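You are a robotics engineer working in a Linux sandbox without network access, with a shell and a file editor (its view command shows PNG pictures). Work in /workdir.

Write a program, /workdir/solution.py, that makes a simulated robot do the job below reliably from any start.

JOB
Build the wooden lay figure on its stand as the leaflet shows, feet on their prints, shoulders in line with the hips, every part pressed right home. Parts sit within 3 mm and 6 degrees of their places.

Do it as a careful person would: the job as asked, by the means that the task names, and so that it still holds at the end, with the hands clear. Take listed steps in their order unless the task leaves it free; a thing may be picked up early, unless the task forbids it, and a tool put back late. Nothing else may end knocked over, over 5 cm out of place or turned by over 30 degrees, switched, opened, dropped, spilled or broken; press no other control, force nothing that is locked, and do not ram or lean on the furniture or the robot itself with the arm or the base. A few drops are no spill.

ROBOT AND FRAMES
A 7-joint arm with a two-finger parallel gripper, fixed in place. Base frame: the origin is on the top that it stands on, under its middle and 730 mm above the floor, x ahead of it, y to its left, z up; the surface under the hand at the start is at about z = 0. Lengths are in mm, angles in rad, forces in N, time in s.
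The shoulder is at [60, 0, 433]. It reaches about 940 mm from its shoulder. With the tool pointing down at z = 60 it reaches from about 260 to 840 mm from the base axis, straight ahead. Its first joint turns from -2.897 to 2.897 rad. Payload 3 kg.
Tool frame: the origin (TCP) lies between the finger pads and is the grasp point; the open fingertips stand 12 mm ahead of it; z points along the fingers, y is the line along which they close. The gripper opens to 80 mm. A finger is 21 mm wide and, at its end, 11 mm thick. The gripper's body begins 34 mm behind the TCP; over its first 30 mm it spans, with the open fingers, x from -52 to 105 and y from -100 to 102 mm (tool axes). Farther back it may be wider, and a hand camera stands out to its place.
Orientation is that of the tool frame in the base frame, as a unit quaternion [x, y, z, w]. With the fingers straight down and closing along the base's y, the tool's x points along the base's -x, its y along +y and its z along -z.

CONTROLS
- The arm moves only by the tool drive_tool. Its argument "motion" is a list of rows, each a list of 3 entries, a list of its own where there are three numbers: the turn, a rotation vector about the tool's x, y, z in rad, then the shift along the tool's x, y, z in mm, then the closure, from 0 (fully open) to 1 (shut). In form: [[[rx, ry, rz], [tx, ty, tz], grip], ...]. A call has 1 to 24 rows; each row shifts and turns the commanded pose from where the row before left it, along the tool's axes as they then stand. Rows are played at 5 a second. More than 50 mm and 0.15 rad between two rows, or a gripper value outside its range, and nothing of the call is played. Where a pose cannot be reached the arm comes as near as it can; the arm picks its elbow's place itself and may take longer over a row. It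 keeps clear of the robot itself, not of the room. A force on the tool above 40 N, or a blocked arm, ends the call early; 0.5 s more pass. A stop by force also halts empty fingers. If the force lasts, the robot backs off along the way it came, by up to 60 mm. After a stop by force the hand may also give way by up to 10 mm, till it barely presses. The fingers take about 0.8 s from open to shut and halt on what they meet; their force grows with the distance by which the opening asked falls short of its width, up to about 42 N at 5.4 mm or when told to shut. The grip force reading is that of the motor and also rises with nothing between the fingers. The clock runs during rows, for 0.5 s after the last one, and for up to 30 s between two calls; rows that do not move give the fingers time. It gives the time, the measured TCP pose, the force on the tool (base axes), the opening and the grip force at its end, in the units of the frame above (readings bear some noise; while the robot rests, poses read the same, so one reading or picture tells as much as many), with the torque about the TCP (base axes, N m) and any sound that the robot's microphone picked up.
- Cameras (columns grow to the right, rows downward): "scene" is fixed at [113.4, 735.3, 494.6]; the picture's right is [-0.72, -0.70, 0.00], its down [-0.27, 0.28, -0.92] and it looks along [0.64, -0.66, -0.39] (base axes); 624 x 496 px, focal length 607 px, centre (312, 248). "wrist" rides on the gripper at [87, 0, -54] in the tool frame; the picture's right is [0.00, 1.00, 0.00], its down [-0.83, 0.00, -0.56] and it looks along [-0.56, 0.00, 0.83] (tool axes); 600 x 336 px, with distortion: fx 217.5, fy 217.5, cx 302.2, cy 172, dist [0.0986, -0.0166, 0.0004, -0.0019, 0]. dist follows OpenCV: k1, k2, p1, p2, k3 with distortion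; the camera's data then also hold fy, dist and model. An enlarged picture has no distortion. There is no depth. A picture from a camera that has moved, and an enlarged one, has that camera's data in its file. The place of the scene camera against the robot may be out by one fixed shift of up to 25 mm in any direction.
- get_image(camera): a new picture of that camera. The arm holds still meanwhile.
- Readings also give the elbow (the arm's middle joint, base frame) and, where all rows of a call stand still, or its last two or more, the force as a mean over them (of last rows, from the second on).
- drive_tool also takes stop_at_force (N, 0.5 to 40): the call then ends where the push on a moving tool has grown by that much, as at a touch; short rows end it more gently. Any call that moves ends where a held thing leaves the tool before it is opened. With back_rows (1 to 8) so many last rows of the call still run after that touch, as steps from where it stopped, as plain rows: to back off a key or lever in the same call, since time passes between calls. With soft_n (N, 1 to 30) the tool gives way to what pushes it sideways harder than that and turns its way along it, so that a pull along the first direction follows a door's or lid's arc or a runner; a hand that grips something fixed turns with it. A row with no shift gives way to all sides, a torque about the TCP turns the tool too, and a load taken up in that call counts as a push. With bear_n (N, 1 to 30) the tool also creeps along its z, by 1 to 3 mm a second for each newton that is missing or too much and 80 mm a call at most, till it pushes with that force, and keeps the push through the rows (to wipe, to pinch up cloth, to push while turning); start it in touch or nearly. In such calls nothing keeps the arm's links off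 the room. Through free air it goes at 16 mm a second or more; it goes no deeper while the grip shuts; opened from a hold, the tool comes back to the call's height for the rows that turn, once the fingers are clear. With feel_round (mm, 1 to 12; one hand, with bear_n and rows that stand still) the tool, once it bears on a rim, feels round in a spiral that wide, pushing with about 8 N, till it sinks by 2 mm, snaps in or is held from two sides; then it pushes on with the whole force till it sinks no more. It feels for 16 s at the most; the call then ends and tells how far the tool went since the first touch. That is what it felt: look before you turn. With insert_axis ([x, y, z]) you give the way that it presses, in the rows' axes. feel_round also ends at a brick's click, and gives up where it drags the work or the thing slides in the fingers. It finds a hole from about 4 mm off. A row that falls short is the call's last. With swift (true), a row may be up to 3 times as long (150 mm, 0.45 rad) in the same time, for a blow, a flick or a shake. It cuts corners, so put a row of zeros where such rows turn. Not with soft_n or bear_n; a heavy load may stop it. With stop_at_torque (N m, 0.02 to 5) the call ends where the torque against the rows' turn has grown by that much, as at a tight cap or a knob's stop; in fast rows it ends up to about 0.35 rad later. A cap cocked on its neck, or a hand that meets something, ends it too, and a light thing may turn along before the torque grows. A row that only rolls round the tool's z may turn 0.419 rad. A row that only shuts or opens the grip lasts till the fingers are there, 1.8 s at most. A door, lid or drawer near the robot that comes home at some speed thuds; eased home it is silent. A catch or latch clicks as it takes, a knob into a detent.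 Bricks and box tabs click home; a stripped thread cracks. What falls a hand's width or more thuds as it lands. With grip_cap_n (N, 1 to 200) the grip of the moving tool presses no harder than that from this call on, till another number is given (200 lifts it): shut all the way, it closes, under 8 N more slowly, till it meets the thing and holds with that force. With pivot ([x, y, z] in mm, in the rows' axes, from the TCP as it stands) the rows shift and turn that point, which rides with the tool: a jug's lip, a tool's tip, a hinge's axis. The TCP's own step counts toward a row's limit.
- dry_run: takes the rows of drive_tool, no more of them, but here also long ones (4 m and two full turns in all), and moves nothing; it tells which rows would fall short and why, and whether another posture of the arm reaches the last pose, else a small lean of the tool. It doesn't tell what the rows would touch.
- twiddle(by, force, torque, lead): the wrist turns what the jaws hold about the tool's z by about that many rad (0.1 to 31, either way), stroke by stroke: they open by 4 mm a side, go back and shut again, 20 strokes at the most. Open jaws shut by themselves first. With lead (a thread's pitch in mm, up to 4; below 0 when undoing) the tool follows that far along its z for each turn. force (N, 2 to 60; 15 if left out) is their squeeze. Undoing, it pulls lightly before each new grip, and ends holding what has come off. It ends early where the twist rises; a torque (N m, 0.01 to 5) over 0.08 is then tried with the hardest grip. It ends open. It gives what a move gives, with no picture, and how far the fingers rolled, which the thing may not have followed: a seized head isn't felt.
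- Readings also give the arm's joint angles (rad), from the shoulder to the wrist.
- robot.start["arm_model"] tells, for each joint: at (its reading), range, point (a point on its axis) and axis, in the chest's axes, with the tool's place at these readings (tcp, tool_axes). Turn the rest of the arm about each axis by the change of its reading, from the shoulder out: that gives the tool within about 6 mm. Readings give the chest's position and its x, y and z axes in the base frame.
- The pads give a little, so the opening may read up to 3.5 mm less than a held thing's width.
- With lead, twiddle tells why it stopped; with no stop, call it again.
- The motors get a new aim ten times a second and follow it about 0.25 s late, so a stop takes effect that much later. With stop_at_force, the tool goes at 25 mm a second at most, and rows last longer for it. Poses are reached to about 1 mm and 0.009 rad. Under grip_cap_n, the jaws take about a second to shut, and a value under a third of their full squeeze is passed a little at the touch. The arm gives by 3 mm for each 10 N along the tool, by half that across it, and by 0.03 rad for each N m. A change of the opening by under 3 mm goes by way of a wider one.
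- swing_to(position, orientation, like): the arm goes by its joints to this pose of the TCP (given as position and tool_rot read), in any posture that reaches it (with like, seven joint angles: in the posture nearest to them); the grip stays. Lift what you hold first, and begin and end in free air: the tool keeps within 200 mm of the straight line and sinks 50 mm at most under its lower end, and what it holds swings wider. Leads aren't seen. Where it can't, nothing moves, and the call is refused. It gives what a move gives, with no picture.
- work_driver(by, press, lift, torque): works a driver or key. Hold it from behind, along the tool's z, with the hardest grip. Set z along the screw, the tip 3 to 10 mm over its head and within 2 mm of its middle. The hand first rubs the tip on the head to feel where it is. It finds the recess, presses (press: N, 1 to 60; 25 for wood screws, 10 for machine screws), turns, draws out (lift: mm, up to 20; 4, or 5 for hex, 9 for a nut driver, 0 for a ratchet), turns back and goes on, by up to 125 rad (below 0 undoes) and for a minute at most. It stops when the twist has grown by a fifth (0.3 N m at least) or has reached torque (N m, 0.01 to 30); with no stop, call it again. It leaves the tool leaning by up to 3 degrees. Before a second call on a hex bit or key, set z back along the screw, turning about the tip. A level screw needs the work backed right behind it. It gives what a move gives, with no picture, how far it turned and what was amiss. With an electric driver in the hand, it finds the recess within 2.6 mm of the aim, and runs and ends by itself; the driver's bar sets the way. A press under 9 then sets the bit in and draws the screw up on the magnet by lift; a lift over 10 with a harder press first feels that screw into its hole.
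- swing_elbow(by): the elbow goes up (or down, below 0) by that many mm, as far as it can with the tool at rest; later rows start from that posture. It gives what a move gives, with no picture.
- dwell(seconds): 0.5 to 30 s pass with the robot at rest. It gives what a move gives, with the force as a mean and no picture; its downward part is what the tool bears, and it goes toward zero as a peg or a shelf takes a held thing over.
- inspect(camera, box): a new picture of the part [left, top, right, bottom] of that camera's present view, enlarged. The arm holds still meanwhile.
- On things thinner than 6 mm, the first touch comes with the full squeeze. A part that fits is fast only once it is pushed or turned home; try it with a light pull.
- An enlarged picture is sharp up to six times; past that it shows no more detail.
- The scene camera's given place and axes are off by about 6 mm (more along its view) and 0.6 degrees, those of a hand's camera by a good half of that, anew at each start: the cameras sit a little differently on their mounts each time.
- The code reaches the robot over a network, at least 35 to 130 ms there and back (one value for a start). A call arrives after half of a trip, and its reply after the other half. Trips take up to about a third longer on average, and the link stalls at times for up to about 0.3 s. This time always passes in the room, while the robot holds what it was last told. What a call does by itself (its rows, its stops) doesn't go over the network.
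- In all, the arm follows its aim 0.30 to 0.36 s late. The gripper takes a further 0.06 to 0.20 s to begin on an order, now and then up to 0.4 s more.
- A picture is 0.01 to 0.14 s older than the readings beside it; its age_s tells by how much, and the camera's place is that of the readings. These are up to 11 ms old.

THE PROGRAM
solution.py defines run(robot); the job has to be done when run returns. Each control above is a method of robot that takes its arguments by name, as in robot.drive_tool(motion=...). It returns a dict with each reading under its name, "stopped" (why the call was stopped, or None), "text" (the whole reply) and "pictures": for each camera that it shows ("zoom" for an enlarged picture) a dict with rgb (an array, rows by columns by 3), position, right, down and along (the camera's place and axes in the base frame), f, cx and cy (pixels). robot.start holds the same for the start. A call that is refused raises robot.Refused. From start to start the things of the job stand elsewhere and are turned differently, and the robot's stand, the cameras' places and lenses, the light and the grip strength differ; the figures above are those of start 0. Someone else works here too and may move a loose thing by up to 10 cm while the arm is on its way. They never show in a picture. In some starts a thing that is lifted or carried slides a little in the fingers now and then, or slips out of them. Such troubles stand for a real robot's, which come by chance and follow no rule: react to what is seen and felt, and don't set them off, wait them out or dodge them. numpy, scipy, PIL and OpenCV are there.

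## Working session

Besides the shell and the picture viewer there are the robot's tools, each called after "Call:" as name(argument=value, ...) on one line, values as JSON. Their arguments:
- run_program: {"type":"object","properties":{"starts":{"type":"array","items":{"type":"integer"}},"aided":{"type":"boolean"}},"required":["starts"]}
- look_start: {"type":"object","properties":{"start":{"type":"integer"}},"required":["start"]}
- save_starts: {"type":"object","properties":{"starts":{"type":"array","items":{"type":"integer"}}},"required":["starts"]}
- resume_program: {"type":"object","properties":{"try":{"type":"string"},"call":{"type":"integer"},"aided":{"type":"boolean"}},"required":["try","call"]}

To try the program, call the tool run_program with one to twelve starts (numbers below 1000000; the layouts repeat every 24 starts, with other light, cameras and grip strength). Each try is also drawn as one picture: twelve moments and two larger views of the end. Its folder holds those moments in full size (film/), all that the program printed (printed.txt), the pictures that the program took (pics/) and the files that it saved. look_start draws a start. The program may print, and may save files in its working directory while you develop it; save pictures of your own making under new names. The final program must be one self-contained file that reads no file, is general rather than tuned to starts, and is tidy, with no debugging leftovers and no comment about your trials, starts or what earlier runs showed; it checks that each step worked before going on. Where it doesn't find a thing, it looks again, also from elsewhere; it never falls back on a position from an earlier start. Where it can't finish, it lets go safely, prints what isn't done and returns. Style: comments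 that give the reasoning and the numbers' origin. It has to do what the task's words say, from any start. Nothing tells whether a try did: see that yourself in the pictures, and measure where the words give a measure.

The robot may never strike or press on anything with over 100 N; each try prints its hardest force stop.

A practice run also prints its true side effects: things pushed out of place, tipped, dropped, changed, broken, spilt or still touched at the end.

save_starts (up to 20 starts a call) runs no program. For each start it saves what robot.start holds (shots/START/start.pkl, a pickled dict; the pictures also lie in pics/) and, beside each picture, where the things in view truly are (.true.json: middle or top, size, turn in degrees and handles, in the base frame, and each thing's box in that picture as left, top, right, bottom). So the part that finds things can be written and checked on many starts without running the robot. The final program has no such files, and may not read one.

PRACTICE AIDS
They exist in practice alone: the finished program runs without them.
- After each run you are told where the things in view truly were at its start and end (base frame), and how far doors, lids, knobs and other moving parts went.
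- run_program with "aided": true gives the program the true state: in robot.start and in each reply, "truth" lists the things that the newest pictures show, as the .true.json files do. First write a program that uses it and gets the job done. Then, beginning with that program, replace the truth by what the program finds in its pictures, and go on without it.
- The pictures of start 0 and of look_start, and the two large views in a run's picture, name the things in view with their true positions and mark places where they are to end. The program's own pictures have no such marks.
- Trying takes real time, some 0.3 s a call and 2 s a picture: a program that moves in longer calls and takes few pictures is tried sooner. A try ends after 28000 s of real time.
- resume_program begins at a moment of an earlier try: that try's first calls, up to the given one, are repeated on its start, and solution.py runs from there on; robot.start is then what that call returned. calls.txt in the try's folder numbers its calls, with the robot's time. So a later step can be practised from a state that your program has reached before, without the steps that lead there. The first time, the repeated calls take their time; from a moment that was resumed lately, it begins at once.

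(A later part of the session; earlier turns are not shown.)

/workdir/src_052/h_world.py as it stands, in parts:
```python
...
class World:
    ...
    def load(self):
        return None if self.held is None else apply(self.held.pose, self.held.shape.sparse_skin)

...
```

Call:
run_program(starts=[1035,1036,1037,1038,1039,1040,1041,1042,1043,1044,1045,1046])

```text
start 1035: the program ran to its end; ended at 962 s after 600 calls; force stops 0; side effects: none; picture: runs/056_start1035/film.png
truly, at the start (base frame, mm): wooden pelvis middle [300.0, -174.0, 24.0], turned -95.0 degrees; wooden arm middle [276.0, -114.0, 12.0], turned -68.0 degrees; wooden arm middle [428.0, -85.0, 73.0], turned 0.0 degrees; wooden foot middle [781.0, 146.0, 23.0], turned -65.0 degrees; wooden shin middle [862.0, -112.0, 41.0], turned -171.0 degrees; wooden thigh middle [701.0, 164.0, 45.0], turned -5.0 degrees; wooden foot middle [441.0, 47.0, 23.0], turned -12.0 degrees; wooden shin middle [842.0, 85.0, 41.0], turned 70.0 degrees; wooden thigh middle [819.0, -123.0, 45.0], turned -8.0 degrees; waist ball middle [564.0, 193.0, 17.0], turned -177.0 degrees; wooden chest middle [560.0, 108.0, 35.0], turned 94.0 degrees; neck piece middle [294.0, -86.0, 21.0], turned -59.0 degrees; egg-shaped head middle [632.0, 132.0, 25.0], turned 68.0 degrees
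truly, at the end (base frame, mm): wooden pelvis middle [580.0, 0.0, 187.0], turned 0.0 degrees; wooden arm middle [542.0, 0.0, 213.0], turned -180.0 degrees; wooden arm middle [618.0, 0.0, 213.0], turned 0.0 degrees; wooden foot middle [594.0, 10.0, 43.0], turned -180.0 degrees; wooden shin middle [594.0, 0.0, 81.0], turned -4.0 degrees; wooden thigh middle [565.0, 0.0, 141.0], turned -88.0 degrees; wooden foot middle [565.0, 10.0, 43.0], turned -180.0 degrees; wooden shin middle [565.0, 0.0, 81.0], turned 72.0 degrees; wooden thigh middle [594.0, 0.0, 141.0], turned -176.0 degrees; waist ball middle [580.0, 0.0, 210.0], turned 18.0 degrees; wooden chest middle [580.0, 0.0, 240.0], turned 0.0 degrees; neck piece middle [580.0, 0.0, 271.0], turned 97.0 degrees; egg-shaped head middle [580.0, 0.0, 291.0], turned -28.0 degrees
Setback: the waist needs another grip.
The figure is built.

start 1036: the program ran to its end; ended at 1180 s after 733 calls; force stops 0; side effects: none; picture: runs/056_start1036/film.png
truly, at the start (base frame, mm): wooden pelvis middle [407.0, 493.0, 27.0], turned 43.0 degrees; wooden arm middle [275.0, 275.0, 33.0], turned -121.0 degrees; wooden arm middle [292.0, 243.0, 73.0], turned 45.0 degrees; wooden foot middle [432.0, 741.0, 23.0], turned -62.0 degrees; wooden shin middle [481.0, 413.0, 41.0], turned 83.0 degrees; wooden thigh middle [234.0, 548.0, 45.0], turned -11.0 degrees; wooden foot middle [325.0, 609.0, 23.0], turned 0.0 degrees; wooden shin middle [538.0, 476.0, 41.0], turned -47.0 degrees; wooden thigh middle [518.0, 523.0, 45.0], turned 57.0 degrees; waist ball middle [35.0, 349.0, 22.0], turned 103.0 degrees; wooden chest middle [158.0, 361.0, 35.0], turned 146.0 degrees; neck piece middle [357.0, 220.0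, 21.0], turned 70.0 degrees; egg-shaped head middle [421.0, 333.0, 25.0], turned 68.0 degrees; figure stand middle [339.0, 410.0, 23.0], turned -135.0 degrees; lay figure work mat middle [332.0, 417.0, 59.0], turned -135.0 degrees; lay figure leaflet middle [617.0, 257.0, 133.0], turned -141.0 degrees
truly, at the end (base frame, mm): wooden pelvis middle [340.0, 410.0, 187.0], turned 45.0 degrees; wooden arm middle [313.0, 383.0, 213.0], turned -135.0 degrees; wooden arm middle [366.0, 437.0, 213.0], turned 45.0 degrees; wooden foot middle [323.0, 407.0, 43.0], turned -135.0 degrees; wooden shin middle [329.0, 400.0, 81.0], turned -109.0 degrees; wooden thigh middle [350.0, 420.0, 141.0], turned -173.0 degrees; wooden foot middle [343.0, 427.0, 43.0], turned -135.0 degrees; wooden shin middle [350.0, 420.0, 81.0], turned -6.0 degrees; wooden thigh middle [329.0, 400.0, 141.0], turned 100.0 degrees; waist ball middle [340.0, 410.0, 210.0], turned 80.0 degrees; wooden chest middle [340.0, 410.0, 240.0], turned 45.0 degrees; neck piece middle [340.0, 410.0, 271.0], turned -20.0 degrees; egg-shaped head middle [339.0, 410.0, 291.0], turned -172.0 degrees
Setback: the arm is no longer where it was.
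Setback: a carry was stopped (stopped in row 9: the held thing left the tool; the commanded pose is now the measured one).
The figure is built.

start 1037: the program ran to its end; ended at 958 s after 598 calls; force stops 0; side effects: none; picture: runs/056_start1037/film.png
truly, at the start (base frame, mm): wooden pelvis middle [255.0, 286.0, 27.0], turned -99.0 degrees; wooden arm middle [309.0, 118.0, 73.0], turned -135.0 degrees; wooden arm middle [363.0, 172.0, 73.0], turned 45.0 degrees; wooden foot middle [591.0, 337.0, 23.0], turned 71.0 degrees; wooden shin middle [370.0, 527.0, 41.0], turned -150.0 degrees; wooden thigh middle [680.0, 416.0, 45.0], turned -146.0 degrees; wooden foot middle [454.0, 581.0, 23.0], turned 99.0 degrees; wooden shin middle [554.0, 272.0, 41.0], turned -120.0 degrees; wooden thigh middle [610.0, 565.0, 45.0], turned -92.0 degrees; waist ball middle [278.0, 442.0, 22.0], turned -77.0 degrees; wooden chest middle [175.0, 346.0, 35.0], turned -150.0 degrees; neck piece middle [487.0, 269.0, 21.0], turned 74.0 degrees; egg-shaped head middle [360.0, 47.0, 17.0], turned -35.0 degrees; figure stand middle [410.0, 339.0, 23.0], turned -135.0 degrees; lay figure work mat middle [403.0, 346.0, 59.0], turned -135.0 degrees; lay figure leaflet middle [610.0, 141.0, 133.0], turned -136.0 degrees
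truly, at the end (base frame, mm): wooden pelvis middle [410.0, 338.0, 187.0], turned 45.0 degrees; wooden arm middle [383.0, 312.0, 213.0], turned -135.0 degrees; wooden arm middle [437.0, 365.0, 213.0], turned 45.0 degrees; wooden foot middle [393.0, 335.0, 43.0], turned -134.0 degrees; wooden shin middle [400.0, 328.0, 81.0], turned -101.0 degrees; wooden thigh middle [400.0, 328.0, 141.0], turned 93.0 degrees; wooden foot middle [413.0, 355.0, 43.0], turned -135.0 degrees; wooden shin middle [420.0, 349.0, 81.0], turned 54.0 degrees; wooden thigh middle [420.0, 349.0, 141.0], turned 93.0 degrees; waist ball middle [410.0, 338.0, 210.0], turned -89.0 degrees; wooden chest middle [410.0, 338.0, 240.0], turned -135.0 degrees; neck piece middle [410.0, 339.0, 271.0], turned 163.0 degrees; egg-shaped head middle [410.0, 338.0, 291.0], turned 124.0 degrees
Setback: the head can't be gripped.
The figure is built.

start 1038: the simulator could not run this start; take another

start 1039: the program ran to its end; ended at 1066 s after 621 calls; force stops 0; side effects: none; picture: runs/056_start1039/film.png
truly, at the start (base frame, mm): wooden pelvis middle [282.0, 95.0, 27.0], turned -12.0 degrees; wooden arm middle [352.0, 15.0, 73.0], turned -180.0 degrees; wooden arm middle [506.0, -6.0, 33.0], turned 158.0 degrees; wooden foot middle [623.0, 200.0, 23.0], turned -82.0 degrees; wooden shin middle [586.0, 263.0, 41.0], turned -127.0 degrees; wooden thigh middle [848.0, 55.0, 45.0], turned -136.0 degrees; wooden foot middle [873.0, 113.0, 23.0], turned 19.0 degrees; wooden shin middle [873.0, 235.0, 41.0], turned 57.0 degrees; wooden thigh middle [820.0, 140.0, 45.0], turned -20.0 degrees; waist ball middle [442.0, -34.0, 22.0], turned 133.0 degrees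; wooden chest middle [591.0, -1.0, 35.0], turned -147.0 degrees; neck piece middle [473.0, 212.0, 21.0], turned -58.0 degrees; egg-shaped head middle [366.0, 56.0, 25.0], turned 110.0 degrees; figure stand middle [580.0, 100.0, 23.0], turned -180.0 degrees; lay figure work mat middle [580.0, 110.0, 59.0], turned -180.0 degrees
truly, at the end (base frame, mm): wooden pelvis middle [580.0, 100.0, 187.0], turned 179.0 degrees; wooden arm middle [542.0, 102.0, 213.0], turned 178.0 degrees; wooden arm middle [618.0, 100.0, 213.0], turned -2.0 degrees; wooden foot middle [595.0, 110.0, 43.0], turned 179.0 degrees; wooden shin middle [595.0, 100.0, 81.0], turned -94.0 degrees; wooden thigh middle [595.0, 100.0, 141.0], turned 147.0 degrees; wooden foot middle [565.0, 110.0, 43.0], turned -179.0 degrees; wooden shin middle [566.0, 100.0, 81.0], turned -150.0 degrees; wooden thigh middle [566.0, 100.0, 141.0], turned 169.0 degrees; waist ball middle [580.0, 100.0, 210.0], turned -120.0 degrees; wooden chest middle [580.0, 100.0, 240.0], turned -1.0 degrees; neck piece middle [580.0, 100.0, 271.0], turned 31.0 degrees; egg-shaped head middle [580.0, 100.0, 291.0], turned -18.0 degrees
Setback: the arm is no longer where it was.
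The figure is built.

start 1040: the program ran to its end; ended at 1406 s after 857 calls; force stops 0; side effects: none; picture: runs/056_start1040/film.png
truly, at the start (base frame, mm): wooden pelvis middle [686.0, 344.0, 23.0], turned 172.0 degrees; wooden arm middle [240.0, 128.0, 15.0], turned -25.0 degrees; wooden arm middle [378.0, 65.0, 73.0], turned 0.0 degrees; wooden foot middle [743.0, 349.0, 15.0], turned -178.0 degrees; wooden shin middle [686.0, 46.0, 41.0], turned 97.0 degrees; wooden thigh middle [749.0, 265.0, 45.0], turned -66.0 degrees; wooden foot middle [501.0, 351.0, 15.0], turned -28.0 degrees; wooden shin middle [368.0, 231.0, 41.0], turned 132.0 degrees; wooden thigh middle [830.0, 16.0, 45.0], turned -173.0 degrees; waist ball middle [567.0, 327.0, 22.0], turned -71.0 degrees; wooden chest middle [536.0, 255.0, 35.0], turned -58.0 degrees; neck piece middle [197.0, 104.0, 7.0], turned -96.0 degrees; egg-shaped head middle [426.0, 120.0, 25.0], turned -19.0 degrees; lay figure leaflet middle [539.0, -163.0, 133.0], turned -176.0 degrees; figure stand middle [530.0, 150.0, 23.0], turned -180.0 degrees
truly, at the end (base frame, mm): wooden pelvis middle [530.0, 149.0, 187.0], turned -180.0 degrees; wooden arm middle [492.0, 150.0, 213.0], turned 179.0 degrees; wooden arm middle [568.0, 148.0, 213.0], turned -1.0 degrees; wooden foot middle [545.0, 159.0, 43.0], turned 179.0 degrees; wooden shin middle [545.0, 149.0, 81.0], turned -51.0 degrees; wooden thigh middle [545.0, 149.0, 141.0], turned 106.0 degrees; wooden foot middle [515.0, 159.0, 43.0], turned -180.0 degrees; wooden shin middle [516.0, 149.0, 81.0], turned 105.0 degrees; wooden thigh middle [516.0, 149.0, 141.0], turned 0.0 degrees; waist ball middle [530.0, 149.0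, 210.0], turned -126.0 degrees; wooden chest middle [530.0, 149.0, 240.0], turned 179.0 degrees; neck piece middle [530.0, 149.0, 271.0], turned -160.0 degrees; egg-shaped head middle [530.0, 149.0, 291.0], turned -116.0 degrees
Setback: the fingers closed to 0.0 mm on the neck of 13.4 mm.
Setback: there is no clear way for the arm.
The figure is built.

start 1041: the program ran to its end; ended at 976 s after 602 calls; force stops 0; side effects: none; picture: runs/056_start1041/film.png
truly, at the start (base frame, mm): wooden pelvis middle [650.0, 396.0, 23.0], turned 16.0 degrees; wooden arm middle [252.0, 115.0, 73.0], turned -180.0 degrees; wooden arm middle [328.0, 115.0, 73.0], turned 0.0 degrees; wooden foot middle [740.0, 298.0, 23.0], turned 166.0 degrees; wooden shin middle [460.0, 347.0, 41.0], turned -12.0 degrees; wooden thigh middle [783.0, 240.0, 45.0], turned -179.0 degrees; wooden foot middle [595.0, 334.0, 23.0], turned 79.0 degrees; wooden shin middle [285.0, 238.0, 41.0], turned 34.0 degrees; wooden thigh middle [523.0, 366.0, 45.0], turned -71.0 degrees; waist ball middle [436.0, 296.0, 22.0], turned -130.0 degrees; wooden chest middle [634.0, 149.0, 35.0], turned 58.0 degrees; neck piece middle [483.0, 395.0, 7.0], turned -1.0 degrees; egg-shaped head middle [761.0, 185.0, 25.0], turned 19.0 degrees; lay figure leaflet middle [429.0, -109.0, 133.0], turned -170.0 degrees
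truly, at the end (base frame, mm): wooden pelvis middle [479.0, 199.0, 187.0], turned 0.0 degrees; wooden arm middle [441.0, 199.0, 213.0], turned -180.0 degrees; wooden arm middle [517.0, 200.0, 213.0], turned 0.0 degrees; wooden foot middle [494.0, 209.0, 43.0], turned 179.0 degrees; wooden shin middle [465.0, 199.0, 81.0], turned -59.0 degrees; wooden thigh middle [494.0, 199.0, 141.0], turned 15.0 degrees; wooden foot middle [465.0, 209.0, 43.0], turned -180.0 degrees; wooden shin middle [494.0, 199.0, 81.0], turned 11.0 degrees; wooden thigh middle [465.0, 199.0, 141.0], turned -103.0 degrees; waist ball middle [479.0, 199.0, 210.0], turned 92.0 degrees; wooden chest middle [479.0, 199.0, 240.0], turned 0.0 degrees; neck piece middle [479.0, 199.0, 271.0], turned -156.0 degrees; egg-shaped head middle [479.0, 199.0, 290.0], turned 23.0 degrees; figure stand middle [480.0, 199.0, 23.0], turned 180.0 degrees; lay figure work mat middle [480.0, 210.0, 59.0], turned 180.0 degrees
Setback: the neck is no longer where it was.
The figure is built.

start 1042: the program ran to its end; ended at 990 s after 608 calls; force stops 0; side effects: none; picture: runs/056_start1042/film.png
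truly, at the start (base frame, mm): wooden pelvis middle [535.0, 201.0, 27.0], turned -140.0 degrees; wooden arm middle [352.0, 15.0, 73.0], turned -180.0 degrees; wooden arm middle [494.0, -24.0, 14.0], turned -180.0 degrees; wooden foot middle [664.0, 228.0, 23.0], turned -64.0 degrees; wooden shin middle [872.0, 84.0, 41.0], turned 147.0 degrees; wooden thigh middle [834.0, -30.0, 45.0], turned 97.0 degrees; wooden foot middle [383.0, 249.0, 23.0], turned 130.0 degrees; wooden shin middle [762.0, 307.0, 33.0], turned 118.0 degrees; wooden thigh middle [861.0, 229.0, 45.0], turned -137.0 degrees; waist ball middle [237.0, 191.0, 14.0], turned 174.0 degrees; wooden chest middle [464.0, 229.0, 35.0], turned -90.0 degrees; neck piece middle [285.0, 222.0, 21.0], turned -58.0 degrees; egg-shaped head middle [858.0, 183.0, 25.0], turned -165.0 degrees; lay figure leaflet middle [571.0, -194.0, 133.0], turned -177.0 degrees; figure stand middle [580.0, 100.0, 23.0], turned -180.0 degrees; lay figure work mat middle [580.0, 110.0, 59.0], turned -180.0 degrees
truly, at the end (base frame, mm): wooden pelvis middle [580.0, 100.0, 187.0], turned 180.0 degrees; wooden arm middle [619.0, 100.0, 213.0], turned 0.0 degrees; wooden arm middle [542.0, 100.0, 213.0], turned -180.0 degrees; wooden foot middle [566.0, 110.0, 43.0], turned 179.0 degrees; wooden shin middle [566.0, 100.0, 81.0], turned -10.0 degrees; wooden thigh middle [595.0, 100.0, 141.0], turned -67.0 degrees; wooden foot middle [595.0, 110.0, 43.0], turned -179.0 degrees; wooden shin middle [595.0, 100.0, 81.0], turned -66.0 degrees; wooden thigh middle [566.0, 100.0, 141.0], turned 46.0 degrees; waist ball middle [580.0, 100.0, 210.0], turned 152.0 degrees; wooden chest middle [580.0, 100.0, 240.0], turned 0.0 degrees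; neck piece middle [580.0, 100.0, 271.0], turned 125.0 degrees; egg-shaped head middle [580.0, 100.0, 291.0], turned 71.0 degrees
The figure is built.

start 1043: the program ran to its end; ended at 905 s after 582 calls; force stops 0; side effects: none; picture: runs/056_start1043/film.png
truly, at the start (base frame, mm): wooden pelvis middle [384.0, 276.0, 27.0], turned 33.0 degrees; wooden arm middle [352.0, 15.0, 73.0], turned -180.0 degrees; wooden arm middle [428.0, 15.0, 73.0], turned 0.0 degrees; wooden foot middle [700.0, 27.0, 23.0], turned 6.0 degrees; wooden shin middle [839.0, -34.0, 41.0], turned 168.0 degrees; wooden thigh middle [771.0, 291.0, 37.0], turned -122.0 degrees; wooden foot middle [525.0, 202.0, 23.0], turned 119.0 degrees; wooden shin middle [676.0, 252.0, 41.0], turned 64.0 degrees; wooden thigh middle [607.0, -11.0, 45.0], turned -164.0 degrees; waist ball middle [632.0, 294.0, 16.0], turned -103.0 degrees; wooden chest middle [471.0, 147.0, 35.0], turned -88.0 degrees; neck piece middle [664.0, 29.0, 21.0], turned -118.0 degrees; egg-shaped head middle [460.0, 59.0, 25.0], turned 124.0 degrees; figure stand middle [580.0, 100.0, 23.0], turned 180.0 degrees; lay figure work mat middle [580.0, 110.0, 59.0], turned -180.0 degrees; lay figure leaflet middle [627.0, -205.0, 133.0], turned -175.0 degrees
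truly, at the end (base frame, mm): wooden pelvis middle [580.0, 98.0, 187.0], turned 0.0 degrees; wooden arm middle [542.0, 99.0, 213.0], turned 179.0 degrees; wooden arm middle [618.0, 98.0, 213.0], turned -1.0 degrees; wooden foot middle [565.0, 108.0, 43.0], turned 179.0 degrees; wooden shin middle [565.0, 99.0, 81.0], turned 36.0 degrees; wooden thigh middle [565.0, 99.0, 141.0], turned 42.0 degrees; wooden foot middle [594.0, 108.0, 43.0], turned 179.0 degrees; wooden shin middle [594.0, 99.0, 81.0], turned 174.0 degrees; wooden thigh middle [594.0, 99.0, 141.0], turned -138.0 degrees; waist ball middle [580.0, 98.0, 210.0], turned 23.0 degrees; wooden chest middle [580.0, 98.0, 240.0], turned 179.0 degrees; neck piece middle [580.0, 98.0, 271.0], turned -56.0 degrees; egg-shaped head middle [580.0, 99.0, 291.0], turned 35.0 degrees; figure stand middle [580.0, 99.0, 23.0], turned 180.0 degrees
The figure is built.

start 1044: the program ran to its end; ended at 852 s after 588 calls; force stops 0; side effects: none; picture: runs/056_start1044/film.png
truly, at the start (base frame, mm): wooden pelvis middle [97.0, 385.0, 27.0], turned -58.0 degrees; wooden arm middle [238.0, 259.0, 73.0], turned -135.0 degrees; wooden arm middle [292.0, 313.0, 73.0], turned 45.0 degrees; wooden foot middle [266.0, 692.0, 15.0], turned -78.0 degrees; wooden shin middle [280.0, 571.0, 41.0], turned 85.0 degrees; wooden thigh middle [422.0, 527.0, 45.0], turned -153.0 degrees; wooden foot middle [207.0, 624.0, 15.0], turned 103.0 degrees; wooden shin middle [545.0, 499.0, 41.0], turned 40.0 degrees; wooden thigh middle [386.0, 675.0, 45.0], turned -88.0 degrees; waist ball middle [166.0, 582.0, 16.0], turned 89.0 degrees; wooden chest middle [124.0, 269.0, 35.0], turned 130.0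 degrees; neck piece middle [317.0, 375.0, 21.0], turned 114.0 degrees; egg-shaped head middle [537.0, 675.0, 25.0], turned -103.0 degrees; figure stand middle [340.0, 481.0, 23.0], turned -135.0 degrees; lay figure work mat middle [332.0, 488.0, 59.0], turned -135.0 degrees; lay figure leaflet middle [549.0, 251.0, 133.0], turned -130.0 degrees
truly, at the end (base frame, mm): wooden pelvis middle [340.0, 481.0, 187.0], turned 44.0 degrees; wooden arm middle [312.0, 455.0, 213.0], turned -136.0 degrees; wooden arm middle [367.0, 508.0, 213.0], turned 44.0 degrees; wooden foot middle [323.0, 478.0, 43.0], turned -136.0 degrees; wooden shin middle [329.0, 471.0, 81.0], turned -112.0 degrees; wooden thigh middle [350.0, 491.0, 141.0], turned -81.0 degrees; wooden foot middle [343.0, 498.0, 43.0], turned -135.0 degrees; wooden shin middle [350.0, 491.0, 81.0], turned 143.0 degrees; wooden thigh middle [329.0, 471.0, 141.0], turned 102.0 degrees; waist ball middle [340.0, 481.0, 210.0], turned -142.0 degrees; wooden chest middle [340.0, 481.0, 240.0], turned 44.0 degrees; neck piece middle [340.0, 481.0, 271.0], turned -168.0 degrees; egg-shaped head middle [340.0, 481.0, 291.0], turned 8.0 degrees; figure stand middle [340.0, 481.0, 23.0], turned -135.0 degrees; lay figure work mat middle [332.0, 488.0, 59.0], turned -135.0 degrees
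The figure is built.

start 1045: the program ran to its end; ended at 30 s after 28 calls; force stops 0; side effects: none; picture: runs/056_start1045/film.png
truly, at the start (base frame, mm): wooden pelvis middle [428.0, 247.0, 27.0], turned 19.0 degrees; wooden arm middle [252.0, 15.0, 73.0], turned -180.0 degrees; wooden arm middle [328.0, 15.0, 73.0], turned 0.0 degrees; wooden foot middle [739.0, 86.0, 23.0], turned -87.0 degrees; wooden shin middle [759.0, 265.0, 41.0], turned 49.0 degrees; wooden thigh middle [607.0, 95.0, 45.0], turned 104.0 degrees; wooden foot middle [577.0, -25.0, 23.0], turned -21.0 degrees; wooden shin middle [364.0, 215.0, 41.0], turned 159.0 degrees; wooden thigh middle [500.0, -13.0, 45.0], turned 50.0 degrees; waist ball middle [426.0, -20.0, 22.0], turned -40.0 degrees; wooden chest middle [242.0, 269.0, 35.0], turned -153.0 degrees; egg-shaped head middle [804.0, 244.0, 17.0], turned 67.0 degrees; lay figure leaflet middle [428.0, -184.0, 133.0], turned -178.0 degrees
truly, at the end (base frame, mm): wooden pelvis middle [428.0, 247.0, 27.0], turned 19.0 degrees; wooden arm middle [252.0, 15.0, 73.0], turned -180.0 degrees; wooden arm middle [328.0, 15.0, 73.0], turned 0.0 degrees; wooden foot middle [739.0, 86.0, 23.0], turned -87.0 degrees; wooden shin middle [759.0, 265.0, 41.0], turned 49.0 degrees; wooden thigh middle [607.0, 95.0, 45.0], turned 104.0 degrees; wooden foot middle [577.0, -25.0, 23.0], turned -21.0 degrees; wooden shin middle [364.0, 215.0, 41.0], turned 159.0 degrees; wooden thigh middle [500.0, -13.0, 45.0], turned 50.0 degrees; waist ball middle [426.0, -20.0, 22.0], turned -40.0 degrees; wooden chest middle [242.0, 269.0, 35.0], turned -153.0 degrees; egg-shaped head middle [804.0, 244.0, 17.0], turned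 67.0 degrees; lay figure leaflet middle [428.0, -184.0, 133.0], turned -178.0 degrees
Setback: a move was stopped (stopped in row 5: the force on the tool changed by as much as was asked; the commanded pose now lies on the row's line, as far along as the tool got).
Setback: a move was stopped (stopped in row 2: the force on the tool changed by as much as was asked; the commanded pose now lies on the row's line, as far along as the tool got).
Setback: a move was stopped (stopped in row 2: the force on the tool changed by as much as was asked; the commanded pose now lies on the row's line, as far along as the tool got).
Setback: a move was stopped (stopped in row 2: the force on the tool changed by as much as was asked; the commanded pose now lies on the row's line, as far along as the tool got).
Setback: a move was stopped (stopped in row 2: the force on the tool changed by as much as was asked; the commanded pose now lies on the row's line, as far along as the tool got).
Setback: a move was stopped (stopped in row 2: the force on the tool changed by as much as was asked; the commanded pose now lies on the row's line, as far along as the tool got).
Setback: a move was stopped (stopped in row 2: the force on the tool changed by as much as was asked; the commanded pose now lies on the row's line, as far along as the tool got).
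Setback: a move was stopped (stopped in row 2: the force on the tool changed by as much as was asked; the commanded pose now lies on the row's line, as far along as the tool got).
Not done: foot, foot, shin, shin, thigh, thigh, pelvis, waist, chest, arm, arm, neck, head not on the figure.

start 1046: the program ran to its end; ended at 917 s after 593 calls; force stops 0; side effects: none; picture: runs/056_start1046/film.png
truly, at the start (base frame, mm): wooden pelvis middle [744.0, 29.0, 27.0], turned 93.0 degrees; wooden arm middle [352.0, -35.0, 73.0], turned -180.0 degrees; wooden arm middle [428.0, -35.0, 73.0], turned 0.0 degrees; wooden foot middle [702.0, -30.0, 23.0], turned 169.0 degrees; wooden shin middle [800.0, 30.0, 41.0], turned -46.0 degrees; wooden thigh middle [541.0, -77.0, 45.0], turned 52.0 degrees; wooden foot middle [481.0, 241.0, 20.0], turned 6.0 degrees; wooden shin middle [619.0, 197.0, 41.0], turned 163.0 degrees; wooden thigh middle [802.0, -57.0, 45.0], turned -87.0 degrees; waist ball middle [570.0, 152.0, 22.0], turned 134.0 degrees; wooden chest middle [240.0, 16.0, 16.0], turned 90.0 degrees; neck piece middle [364.0, 208.0, 21.0], turned -145.0 degrees; egg-shaped head middle [649.0, -90.0, 25.0], turned -153.0 degrees
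truly, at the end (base frame, mm): wooden pelvis middle [580.0, 50.0, 187.0], turned -180.0 degrees; wooden arm middle [542.0, 50.0, 213.0], turned -179.0 degrees; wooden arm middle [618.0, 51.0, 213.0], turned 1.0 degrees; wooden foot middle [595.0, 60.0, 43.0], turned 180.0 degrees; wooden shin middle [595.0, 50.0, 81.0], turned 149.0 degrees; wooden thigh middle [565.0, 50.0, 141.0], turned 153.0 degrees; wooden foot middle [566.0, 60.0, 43.0], turned 179.0 degrees; wooden shin middle [565.0, 50.0, 81.0], turned -176.0 degrees; wooden thigh middle [595.0, 50.0, 141.0], turned 97.0 degrees; waist ball middle [580.0, 50.0, 210.0], turned -13.0 degrees; wooden chest middle [580.0, 50.0, 240.0], turned 1.0 degrees; neck piece middle [580.0, 50.0, 271.0], turned -65.0 degrees; egg-shaped head middle [580.0, 50.0, 291.0], turned -62.0 degrees; lay figure leaflet middle [698.0, -229.0, 133.0], turned -179.0 degrees
Setback: a carry was stopped (stopped in row 16: the held thing left the tool; the commanded pose is now the measured one).
The figure is built.
```

View /workdir/runs/056_start1045/film.png

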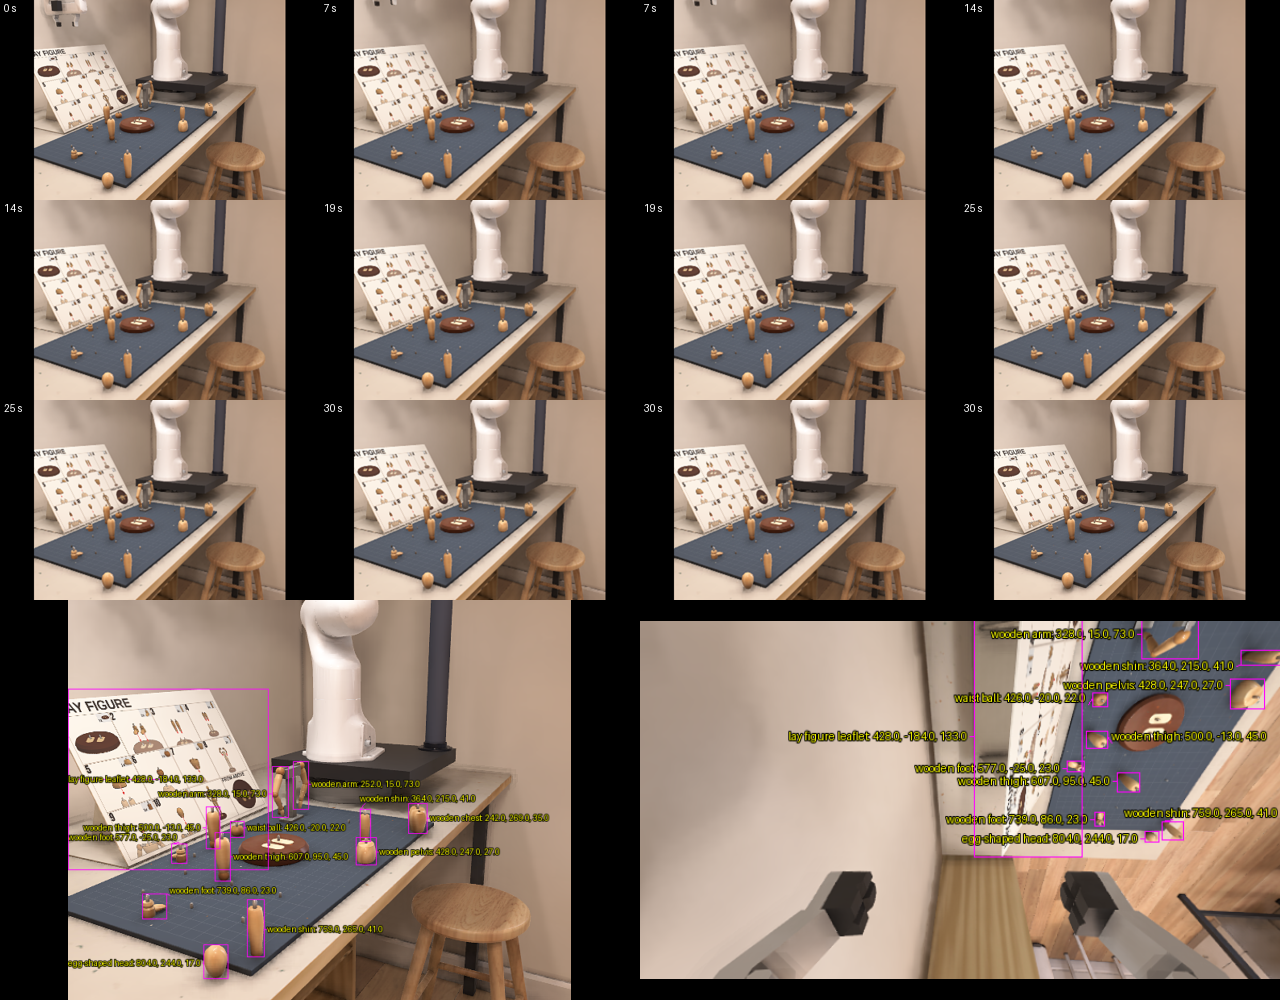

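```bash
cd /workdir; cut -c1-420 runs/056_start1045/calls.txt | head -40; ls runs/056_start1045/pics | head -30; wc -l src/*.py
```

```text
1 0.1 s inspect
2 1.0 s inspect
3 3.7 s drive_tool
4 6.5 s drive_tool
5 10.0 s drive_tool
6 13.6 s drive_tool
7 13.6 s inspect
8 15.1 s inspect
9 16.5 s drive_tool
10 16.6 s inspect
11 16.9 s inspect
12 18.2 s drive_tool
13 18.3 s inspect
14 18.6 s inspect
15 20.1 s drive_tool
16 20.4 s inspect
17 21.0 s inspect
18 22.7 s drive_tool
19 22.8 s inspect
20 23.3 s inspect
21 24.6 s drive_tool
22 24.7 s inspect
23 25.4 s inspect
24 26.8 s drive_tool
25 26.9 s inspect
26 27.3 s inspect
27 28.6 s drive_tool
28 29.8 s drive_tool
000_scene.json
000_scene.png
000_wrist.json
000_wrist.png
001_zoom.json
001_zoom.png
002_zoom.json
002_zoom.png
009_zoom.json
009_zoom.png
010_zoom.json
010_zoom.png
012_zoom.json
012_zoom.png
013_zoom.json
013_zoom.png
015_zoom.json
015_zoom.png
016_zoom.json
016_zoom.png
019_zoom.json
019_zoom.png
020_zoom.json
020_zoom.png
022_zoom.json
022_zoom.png
023_zoom.json
023_zoom.png
026_zoom.json
026_zoom.png
   226 src/a_geom.py
   161 src/b_shapes.py
   183 src/c_fit.py
   228 src/d_robot.py
   202 src/e_space.py
    81 src/f_find.py
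   214 src/g_parts.py
   354 src/h_world.py
   258 src/i_plan.py
   367 src/j_job.py
  2274 total
```

```bash
cd /workdir && python3 - <<'E'
import json,glob
for f in sorted(glob.glob('runs/056_start1045/pics/*.json')):
    d=json.load(open(f)); print(f.split('/')[-1], {k:d[k] for k in d if k in('position','along','right')})
E
cat src/d_robot.py
```

```text
000_scene.json {'position': [1191.6, 613.3, 328.3], 'right': [-0.4869, 0.8735, 0.0], 'along': [-0.8465, -0.4719, -0.2465]}
000_wrist.json {'position': [316.6, -276.7, 407.0], 'right': [-0.0003, 1.0, 0.0001], 'along': [0.5627, 0.0003, -0.8266]}
001_zoom.json {'position': [316.6, -276.7, 407.1], 'right': [-0.0006, 1.0, -0.0002], 'along': [0.5626, 0.0003, -0.8267]}
002_zoom.json {'position': [316.6, -276.7, 407.0], 'right': [-0.0003, 1.0, 0.0001], 'along': [0.5627, 0.0003, -0.8266]}
009_zoom.json {'position': [316.6, -292.6, 555.4], 'right': [0.0008, 1.0, -0.0036], 'along': [0.5632, -0.0035, -0.8263]}
010_zoom.json {'position': [316.6, -292.6, 555.2], 'right': [0.0002, 1.0, -0.0024], 'along': [0.563, -0.0022, -0.8264]}
012_zoom.json {'position': [317.1, -292.7, 557.1], 'right': [-0.0003, 1.0, -0.0011], 'along': [0.5628, -0.0007, -0.8265]}
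013_zoom.json {'position': [317.1, -292.7, 557.0], 'right': [-0.0004, 1.0, -0.0002], 'along': [0.5628, 0.0, -0.8265]}
015_zoom.json {'position': [316.9, -292.6, 558.5], 'right': [0.0006, 1.0, -0.0077], 'along': [0.5632, -0.0067, -0.8263]}
016_zoom.json {'position': [316.9, -292.7, 558.4], 'right': [0.0004, 1.0, -0.0076], 'along': [0.5632, -0.0065, -0.8263]}
019_zoom.json {'position': [316.4, -292.8, 558.9], 'right': [-0.0, 1.0, -0.0069], 'along': [0.5629, -0.0057, -0.8264]}
020_zoom.json {'position': [316.4, -292.8, 558.9], 'right': [-0.0002, 1.0, -0.0066], 'along': [0.563, -0.0053, -0.8264]}
022_zoom.json {'position': [315.5, -293.2, 560.3], 'right': [-0.0025, 0.9999, -0.0108], 'along': [0.5612, -0.0075, -0.8277]}
023_zoom.json {'position': [315.4, -293.2, 560.2], 'right': [-0.0028, 0.9999, -0.01], 'along': [0.5611, -0.0066, -0.8278]}
026_zoom.json {'position': [315.4, -293.1, 561.6], 'right': [-0.0023, 1.0, -0.0075], 'along': [0.564, -0.0049, -0.8257]}
027_zoom.json {'position': [315.4, -293.1, 561.5], 'right': [-0.0027, 1.0, -0.0078], 'along': [0.564, -0.005, -0.8258]}
029_zoom.json {'position': [315.1, -293.4, 562.4], 'right': [-0.0045, 0.9999, -0.0101], 'along': [0.5616, -0.0058, -0.8273]}
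030_zoom.json {'position': [315.1, -293.4, 562.3], 'right': [-0.0048, 1.0, -0.0089], 'along': [0.5618, -0.0046, -0.8272]}


# ---------------------------------------------------------------------------
# The robot: its kinematics, its moves and its cameras.
# ---------------------------------------------------------------------------
DOWN = pose(np.diag([-1.0, 1.0, -1.0]))  # fingers down, closing along y
FULLY_OPEN, EMPTY = 80.0, 1.5  # openings; even a pin reads 3 mm
GIVE = 0.35  # mm for each N, of the arm and the figure together
TOUCH = 8.0  # N: well above the readings' noise, and too little to shift the mat
CRAMPED = 0.1  # rad: any nearer to the end of a joint's range, a swing picks another posture than the one asked for


class Trouble(Exception):
    """A step did not work out; whoever catches this has to look again."""


class Dangling(Trouble):
    """The held part hangs from the fingers in some unknown way."""


class Kinematics:
    """The arm model of robot.start, for many postures at once."""

    def __init__(self, start):
        model, chest = start["arm_model"], pose(np.transpose(start["chest axes"]), start["chest position"])
        self.zero = np.array(model["at"])
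        # The model is good to about 6 mm, so a little of each end of a joint's range is left unused.
        self.low, self.high = (np.array(model["range"]) + [0.05, -0.05]).T
        self.points = apply(chest, model["point"])
        self.axes = unit(np.array(model["axis"]) @ chest[:3, :3].T)
        self.crosses = np.cross(np.eye(3), self.axes[:, None])
        self.tool = chest @ pose(np.transpose(model["tool_axes"]), model["tcp"])

    def forward(self, q):
        """For each posture: the tool's pose, a point on each joint's axis, and those axes."""
        moved, points, axes = np.tile(np.eye(4), (len(q), 1, 1)), [], []
        for point, axis, cross, angle in zip(self.points, self.axes, self.crosses, (q - self.zero).T[..., None, None]):
            rot = moved[:, :3, :3]
            points.append(rot @ point + moved[:, :3, 3])
            axes.append(rot @ axis)
            moved[:, :3, :3] = rot @ (np.eye(3) + np.sin(angle) * cross + (1 - np.cos(angle)) * (cross @ cross))
            moved[:, :3, 3] = points[-1] - moved[:, :3, :3] @ point
        return moved @ self.tool, np.stack(points, 1), np.stack(axes, 1)

    def leeway(self, q):
        """How far each posture is from the end of a joint's range."""
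        return np.minimum(q - self.low, self.high - q).min(-1)

    def links(self, q):
        """For each posture, the middles of the balls that make up the forearm and the wrist."""
        _, points, axes = self.forward(q)
        elbow, wrist, last = points[:, [3, 4, 6]].swapaxes(0, 1)
        last = last + axes[:, 6] * ((wrist - last) * axes[:, 6]).sum(1, keepdims=True)
        balls = [wrist + share * (elbow - wrist) for share in (0, 0.15, 0.3, 0.45, 0.6, 0.8, 1)]
        balls += [b + side * 65 * axes[:, 5] for b in balls[:3] for side in (-1, 1)] + [(wrist + last) / 2, last]
        return np.stack(balls, 1)

    def guess(self, goals, twist):
        """Elbow up and facing the wrist, the last joint taking up the tool's heading."""
        wrist = goals[:, :3, 3] - 200 * goals[:, :3, 2] - self.points[0]
        facing = np.arctan2(wrist[:, 1], wrist[:, 0])
        roll = facing - np.arctan2(goals[:, 1, 0] + goals[:, 0, 1], goals[:, 0, 0] - goals[:, 1, 1]) + np.pi - twist
        middle = (self.low[6] + self.high[6]) / 2
        q = np.tile([0, 0.4, 0, 1.9, 0, 0.9, 0], (len(goals), 1)) + np.outer(twist != 0, [0, 0, 0, 0.8, 0, -0.7, 0])
        q[:, 0], q[:, 4], q[:, 6] = facing, twist, (roll - middle + np.pi) % (2 * np.pi) - np.pi + middle
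        return q

    def solve(self, goals, seed=None, twist=0.0):
        """Postures for the tool poses, and the strain of each: 0 is easy, 1 is awkward, inf is out of reach.

        They lie near the `seed` posture or, without one, have the forearm rolled by about `twist`.
        """
        goals = np.reshape(goals, (-1, 4, 4))
        twist = np.broadcast_to(twist, len(goals))
        q = self.guess(goals, twist) if seed is None else np.tile(seed, (len(goals), 1))
        for round_ in range(32):
            tools, points, axes = self.forward(q)
            # Lengths are counted in units of 300 mm, about a link, to weigh as much as angles.
            miss = np.c_[(goals - tools)[:, :3, 3] / 300, rotvec(goals[:, :3, :3] @ tools[:, :3, :3].swapaxes(1, 2))]
            rates = np.concatenate([np.cross(axes, tools[:, None, :3, 3] - points) / 300, axes], 2)
            agility = rates.swapaxes(1, 2) @ rates
            if seed is not None and abs(miss).max() < 1e-4:
                break
            urge = (rates @ miss[..., None])[..., 0]
            rates = rates * ~((q <= self.low) & (urge < 0) | (q >= self.high) & (urge > 0))[..., None]
            # The spare joint keeps the elbow up and the forearm as asked; the last rounds only close the gap.
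            wish = np.zeros_like(q)
            if seed is None and round_ < 20:
                wish[:, 2], wish[:, 4] = -0.3 * q[:, 2] * (twist == 0), 0.1 * (twist - q[:, 4])
            rest = miss - (wish[:, None] @ rates)[:, 0]
            damped = rates.swapaxes(1, 2) @ rates + 1e-3 * np.eye(6)
            change = wish + (rates @ np.linalg.solve(damped, rest[..., None]))[..., 0]
            q = np.clip(q + change * np.minimum(1, 0.35 / (abs(change).max(1, keepdims=True) + 1e-9)),
                        self.low, self.high)
        agility = np.sqrt(np.maximum(np.linalg.eigvalsh(agility)[:, 0], 0))
        strain = np.clip(1 - agility / 0.3, 0, 1) + 0.7 * np.clip(1 - self.leeway(q) / 0.3, 0, 1) + 0.3 * abs(q[:, 2])
        return q, np.where((norm(miss) < 0.003) & (agility > 0.06), strain, np.inf)


def camera_pose(picture):
    u, _, v = np.linalg.svd(np.c_[picture["right"], picture["down"], picture["along"]])
    return pose(u @ v, picture["position"])


class Robot:
    """The controls, with the latest readings and what is known of the cameras' true places."""

    def __init__(self, controls):
        self.controls, self.lenses = controls, controls.start["pictures"]
        self.kinematics = Kinematics(controls.start)
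        self.closure, self.latched = 0.0, 0  # the latter counts the joints' snaps, less their pops
        self.read(controls.start)
        self.given_mount = inv(self.tool) @ camera_pose(self.lenses["wrist"])
        self.mount = self.given_mount
        self.scene_eye = camera_pose(self.lenses["scene"])

    def read(self, reply):
        self.tool = pose(Rotation.from_quat(reply["tool_rot"]).as_matrix(), reply["position"])
        self.q, self.opening = np.array(reply["joint angles"]), reply["grip_width"]
        self.force, self.stopped = np.array(reply["force"]), reply["stopped"]
        self.listen(reply)

    def listen(self, reply):
        sounds = " ".join(line for line in reply["text"].splitlines() if line.startswith("heard"))
        self.latched += sounds.count("snap") - sounds.count("pop")

    def rows_to(self, goal, pace):
        """Rows for a straight move of at most `pace` mm a row. They count from the measured pose."""
        way, spin = (goal - self.tool)[:3, 3], rotvec(inv(self.tool) @ goal)
        count = int(max(norm(way) / pace, norm(spin) / 0.1)) + 1
        return [[(spin / count).tolist(), (way / count @ (self.tool @ turn(spin * i / count))[:3, :3]).tolist(),
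                 self.closure] for i in range(count)]

    def play(self, rows, **options):
        """Play the rows; True if they ran to their end."""
        for first in range(0, len(rows), 24):
            self.read(self.controls.drive_tool(motion=rows[first:first + 24], **options))
            if self.stopped:
                return False
        return True

    def pause(self, count=1):
        return [[[0, 0, 0], [0, 0, 0], self.closure]] * count

    def drive(self, goal, pace=20.0, **options):
        return self.play(self.rows_to(goal, pace) + self.pause(), **options)

    def feel_to(self, goal, pace=5.0):
        """A straight move among things, which stops at a touch."""
        if not self.drive(goal, pace, stop_at_force=TOUCH):
            raise Trouble(f"a move was stopped ({self.stopped})")

    def settle(self, goal, point, within=0.35):
        """A move ends up to 1 mm off. The readings show that, so shift by what a point of the tool still lacks."""
        for _ in range(4):
            left = apply(goal, point) - apply(self.tool, point)
            if norm(left) < within:
                break
            self.feel_to(shift(*left) @ self.tool)

    def bear(self, push):
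        """One step toward a downward push of that many N, giving way to what pushes from the side."""
        way = GIVE * self.force * [0.4, 0.4, 1] - [0, 0, GIVE * push]
        self.drive(shift(*np.maximum(way, -2.2)) @ self.tool, 1.2)

    def open_to(self, width):
        closure = float(np.clip(1 - width / FULLY_OPEN, 0, 1))
        if closure != self.closure:
            self.closure = closure
            self.play(self.pause(3))

    def swing(self, goal, q, origin=None):
        origin = self.q if origin is None else origin
        try:
            self.read(self.controls.swing_to(position=goal[:3, 3].tolist(), like=q.tolist(),
                                             orientation=Rotation.from_matrix(goal[:3, :3]).as_quat().tolist()))
        except self.controls.Refused as refusal:
            if abs(q - origin).max() > 0.3:  # a long arc strays too far from its chord, but its halves don't
                self.swing_joints((origin + q) / 2, origin)
                self.swing(goal, q, (origin + q) / 2)
            elif self.drive(goal) and norm((goal - self.tool)[:3, 3]) > 5:  # a short one is as good as straight
                raise Trouble(f"the arm refused a swing ({refusal})") from refusal
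        if self.stopped:
            raise Trouble(f"a swing was stopped ({self.stopped})")

    def swing_joints(self, q, origin=None):
        self.swing(self.kinematics.forward(q[None])[0][0], q, origin)

    def glide(self, q):
        """Go the way of a swing, but at 100 mm a second, so that a part that slips out isn't flung away."""
        postures = np.linspace(self.q, q, 400)
        tools = self.kinematics.forward(postures)[0]
        steps = inv(tools[:-1]) @ tools[1:]
        rows = np.cumsum(np.maximum(norm(steps[:, :3, 3]) / 20, norm(rotvec(steps)) / 0.1))
        marks = np.r_[0, np.searchsorted(rows, np.arange(1, rows[-1])), len(rows)]
        for first in range(0, len(marks) - 1, 16):
            leg = marks[first:first + 17]
            moves = inv(tools[leg[:-1]]) @ tools[leg[1:]]
            if not self.play([[rotvec(move).tolist(), move[:3, 3].tolist(), self.closure] for move in moves]):
                raise Trouble(f"a carry was stopped ({self.stopped})")
            planned = postures[leg[-1]]  # in rows the arm picks its elbow's place itself
            if abs(self.q - planned).max() > 0.2 and self.kinematics.leeway(planned) > CRAMPED:
                self.swing_joints(planned)

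    def eye(self, camera):
        return self.tool @ self.mount if camera == "wrist" else self.scene_eye

    def look(self, point=None, half=0.0, camera="wrist"):
        """A picture of `half` mm above and below a point or, without one, of all that the camera sees."""
        lens = self.lenses[camera]
        size = np.array(np.shape(lens["rgb"])[1::-1])
        middle, extent = size / 2, size / 2
        if point is not None:
            local = apply(inv(self.eye(camera)), point)
            flat = local[:2] / max(local[2], 1)
            k1, k2 = lens.get("dist", (0, 0))[:2]
            spread = min(flat @ flat, 2.5)  # that of the wrist picture's corners
            middle = lens["f"] * flat * (1 + k1 * spread + k2 * spread ** 2) + [lens["cx"], lens["cy"]]
            extent = extent * np.clip(half * lens["f"] / max(local[2], 1) / extent[1], 1 / 6, 1)
            middle = np.clip(middle, extent, size - extent)
        corners = np.round(np.r_[middle - extent, middle + extent]).astype(int).tolist()
        reply = self.controls.inspect(camera=camera, box=corners)
        self.listen(reply)
        picture = reply["pictures"]["zoom"]
        if camera == "wrist":
            # The camera's axes come with more digits than the tool's.
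            self.tool = pose((camera_pose(picture) @ inv(self.given_mount))[:3, :3], self.tool[:3, 3])
        return View(camera, picture, self.eye(camera), self.tool, self.opening, self.kinematics.links(self.q[None])[0])
```

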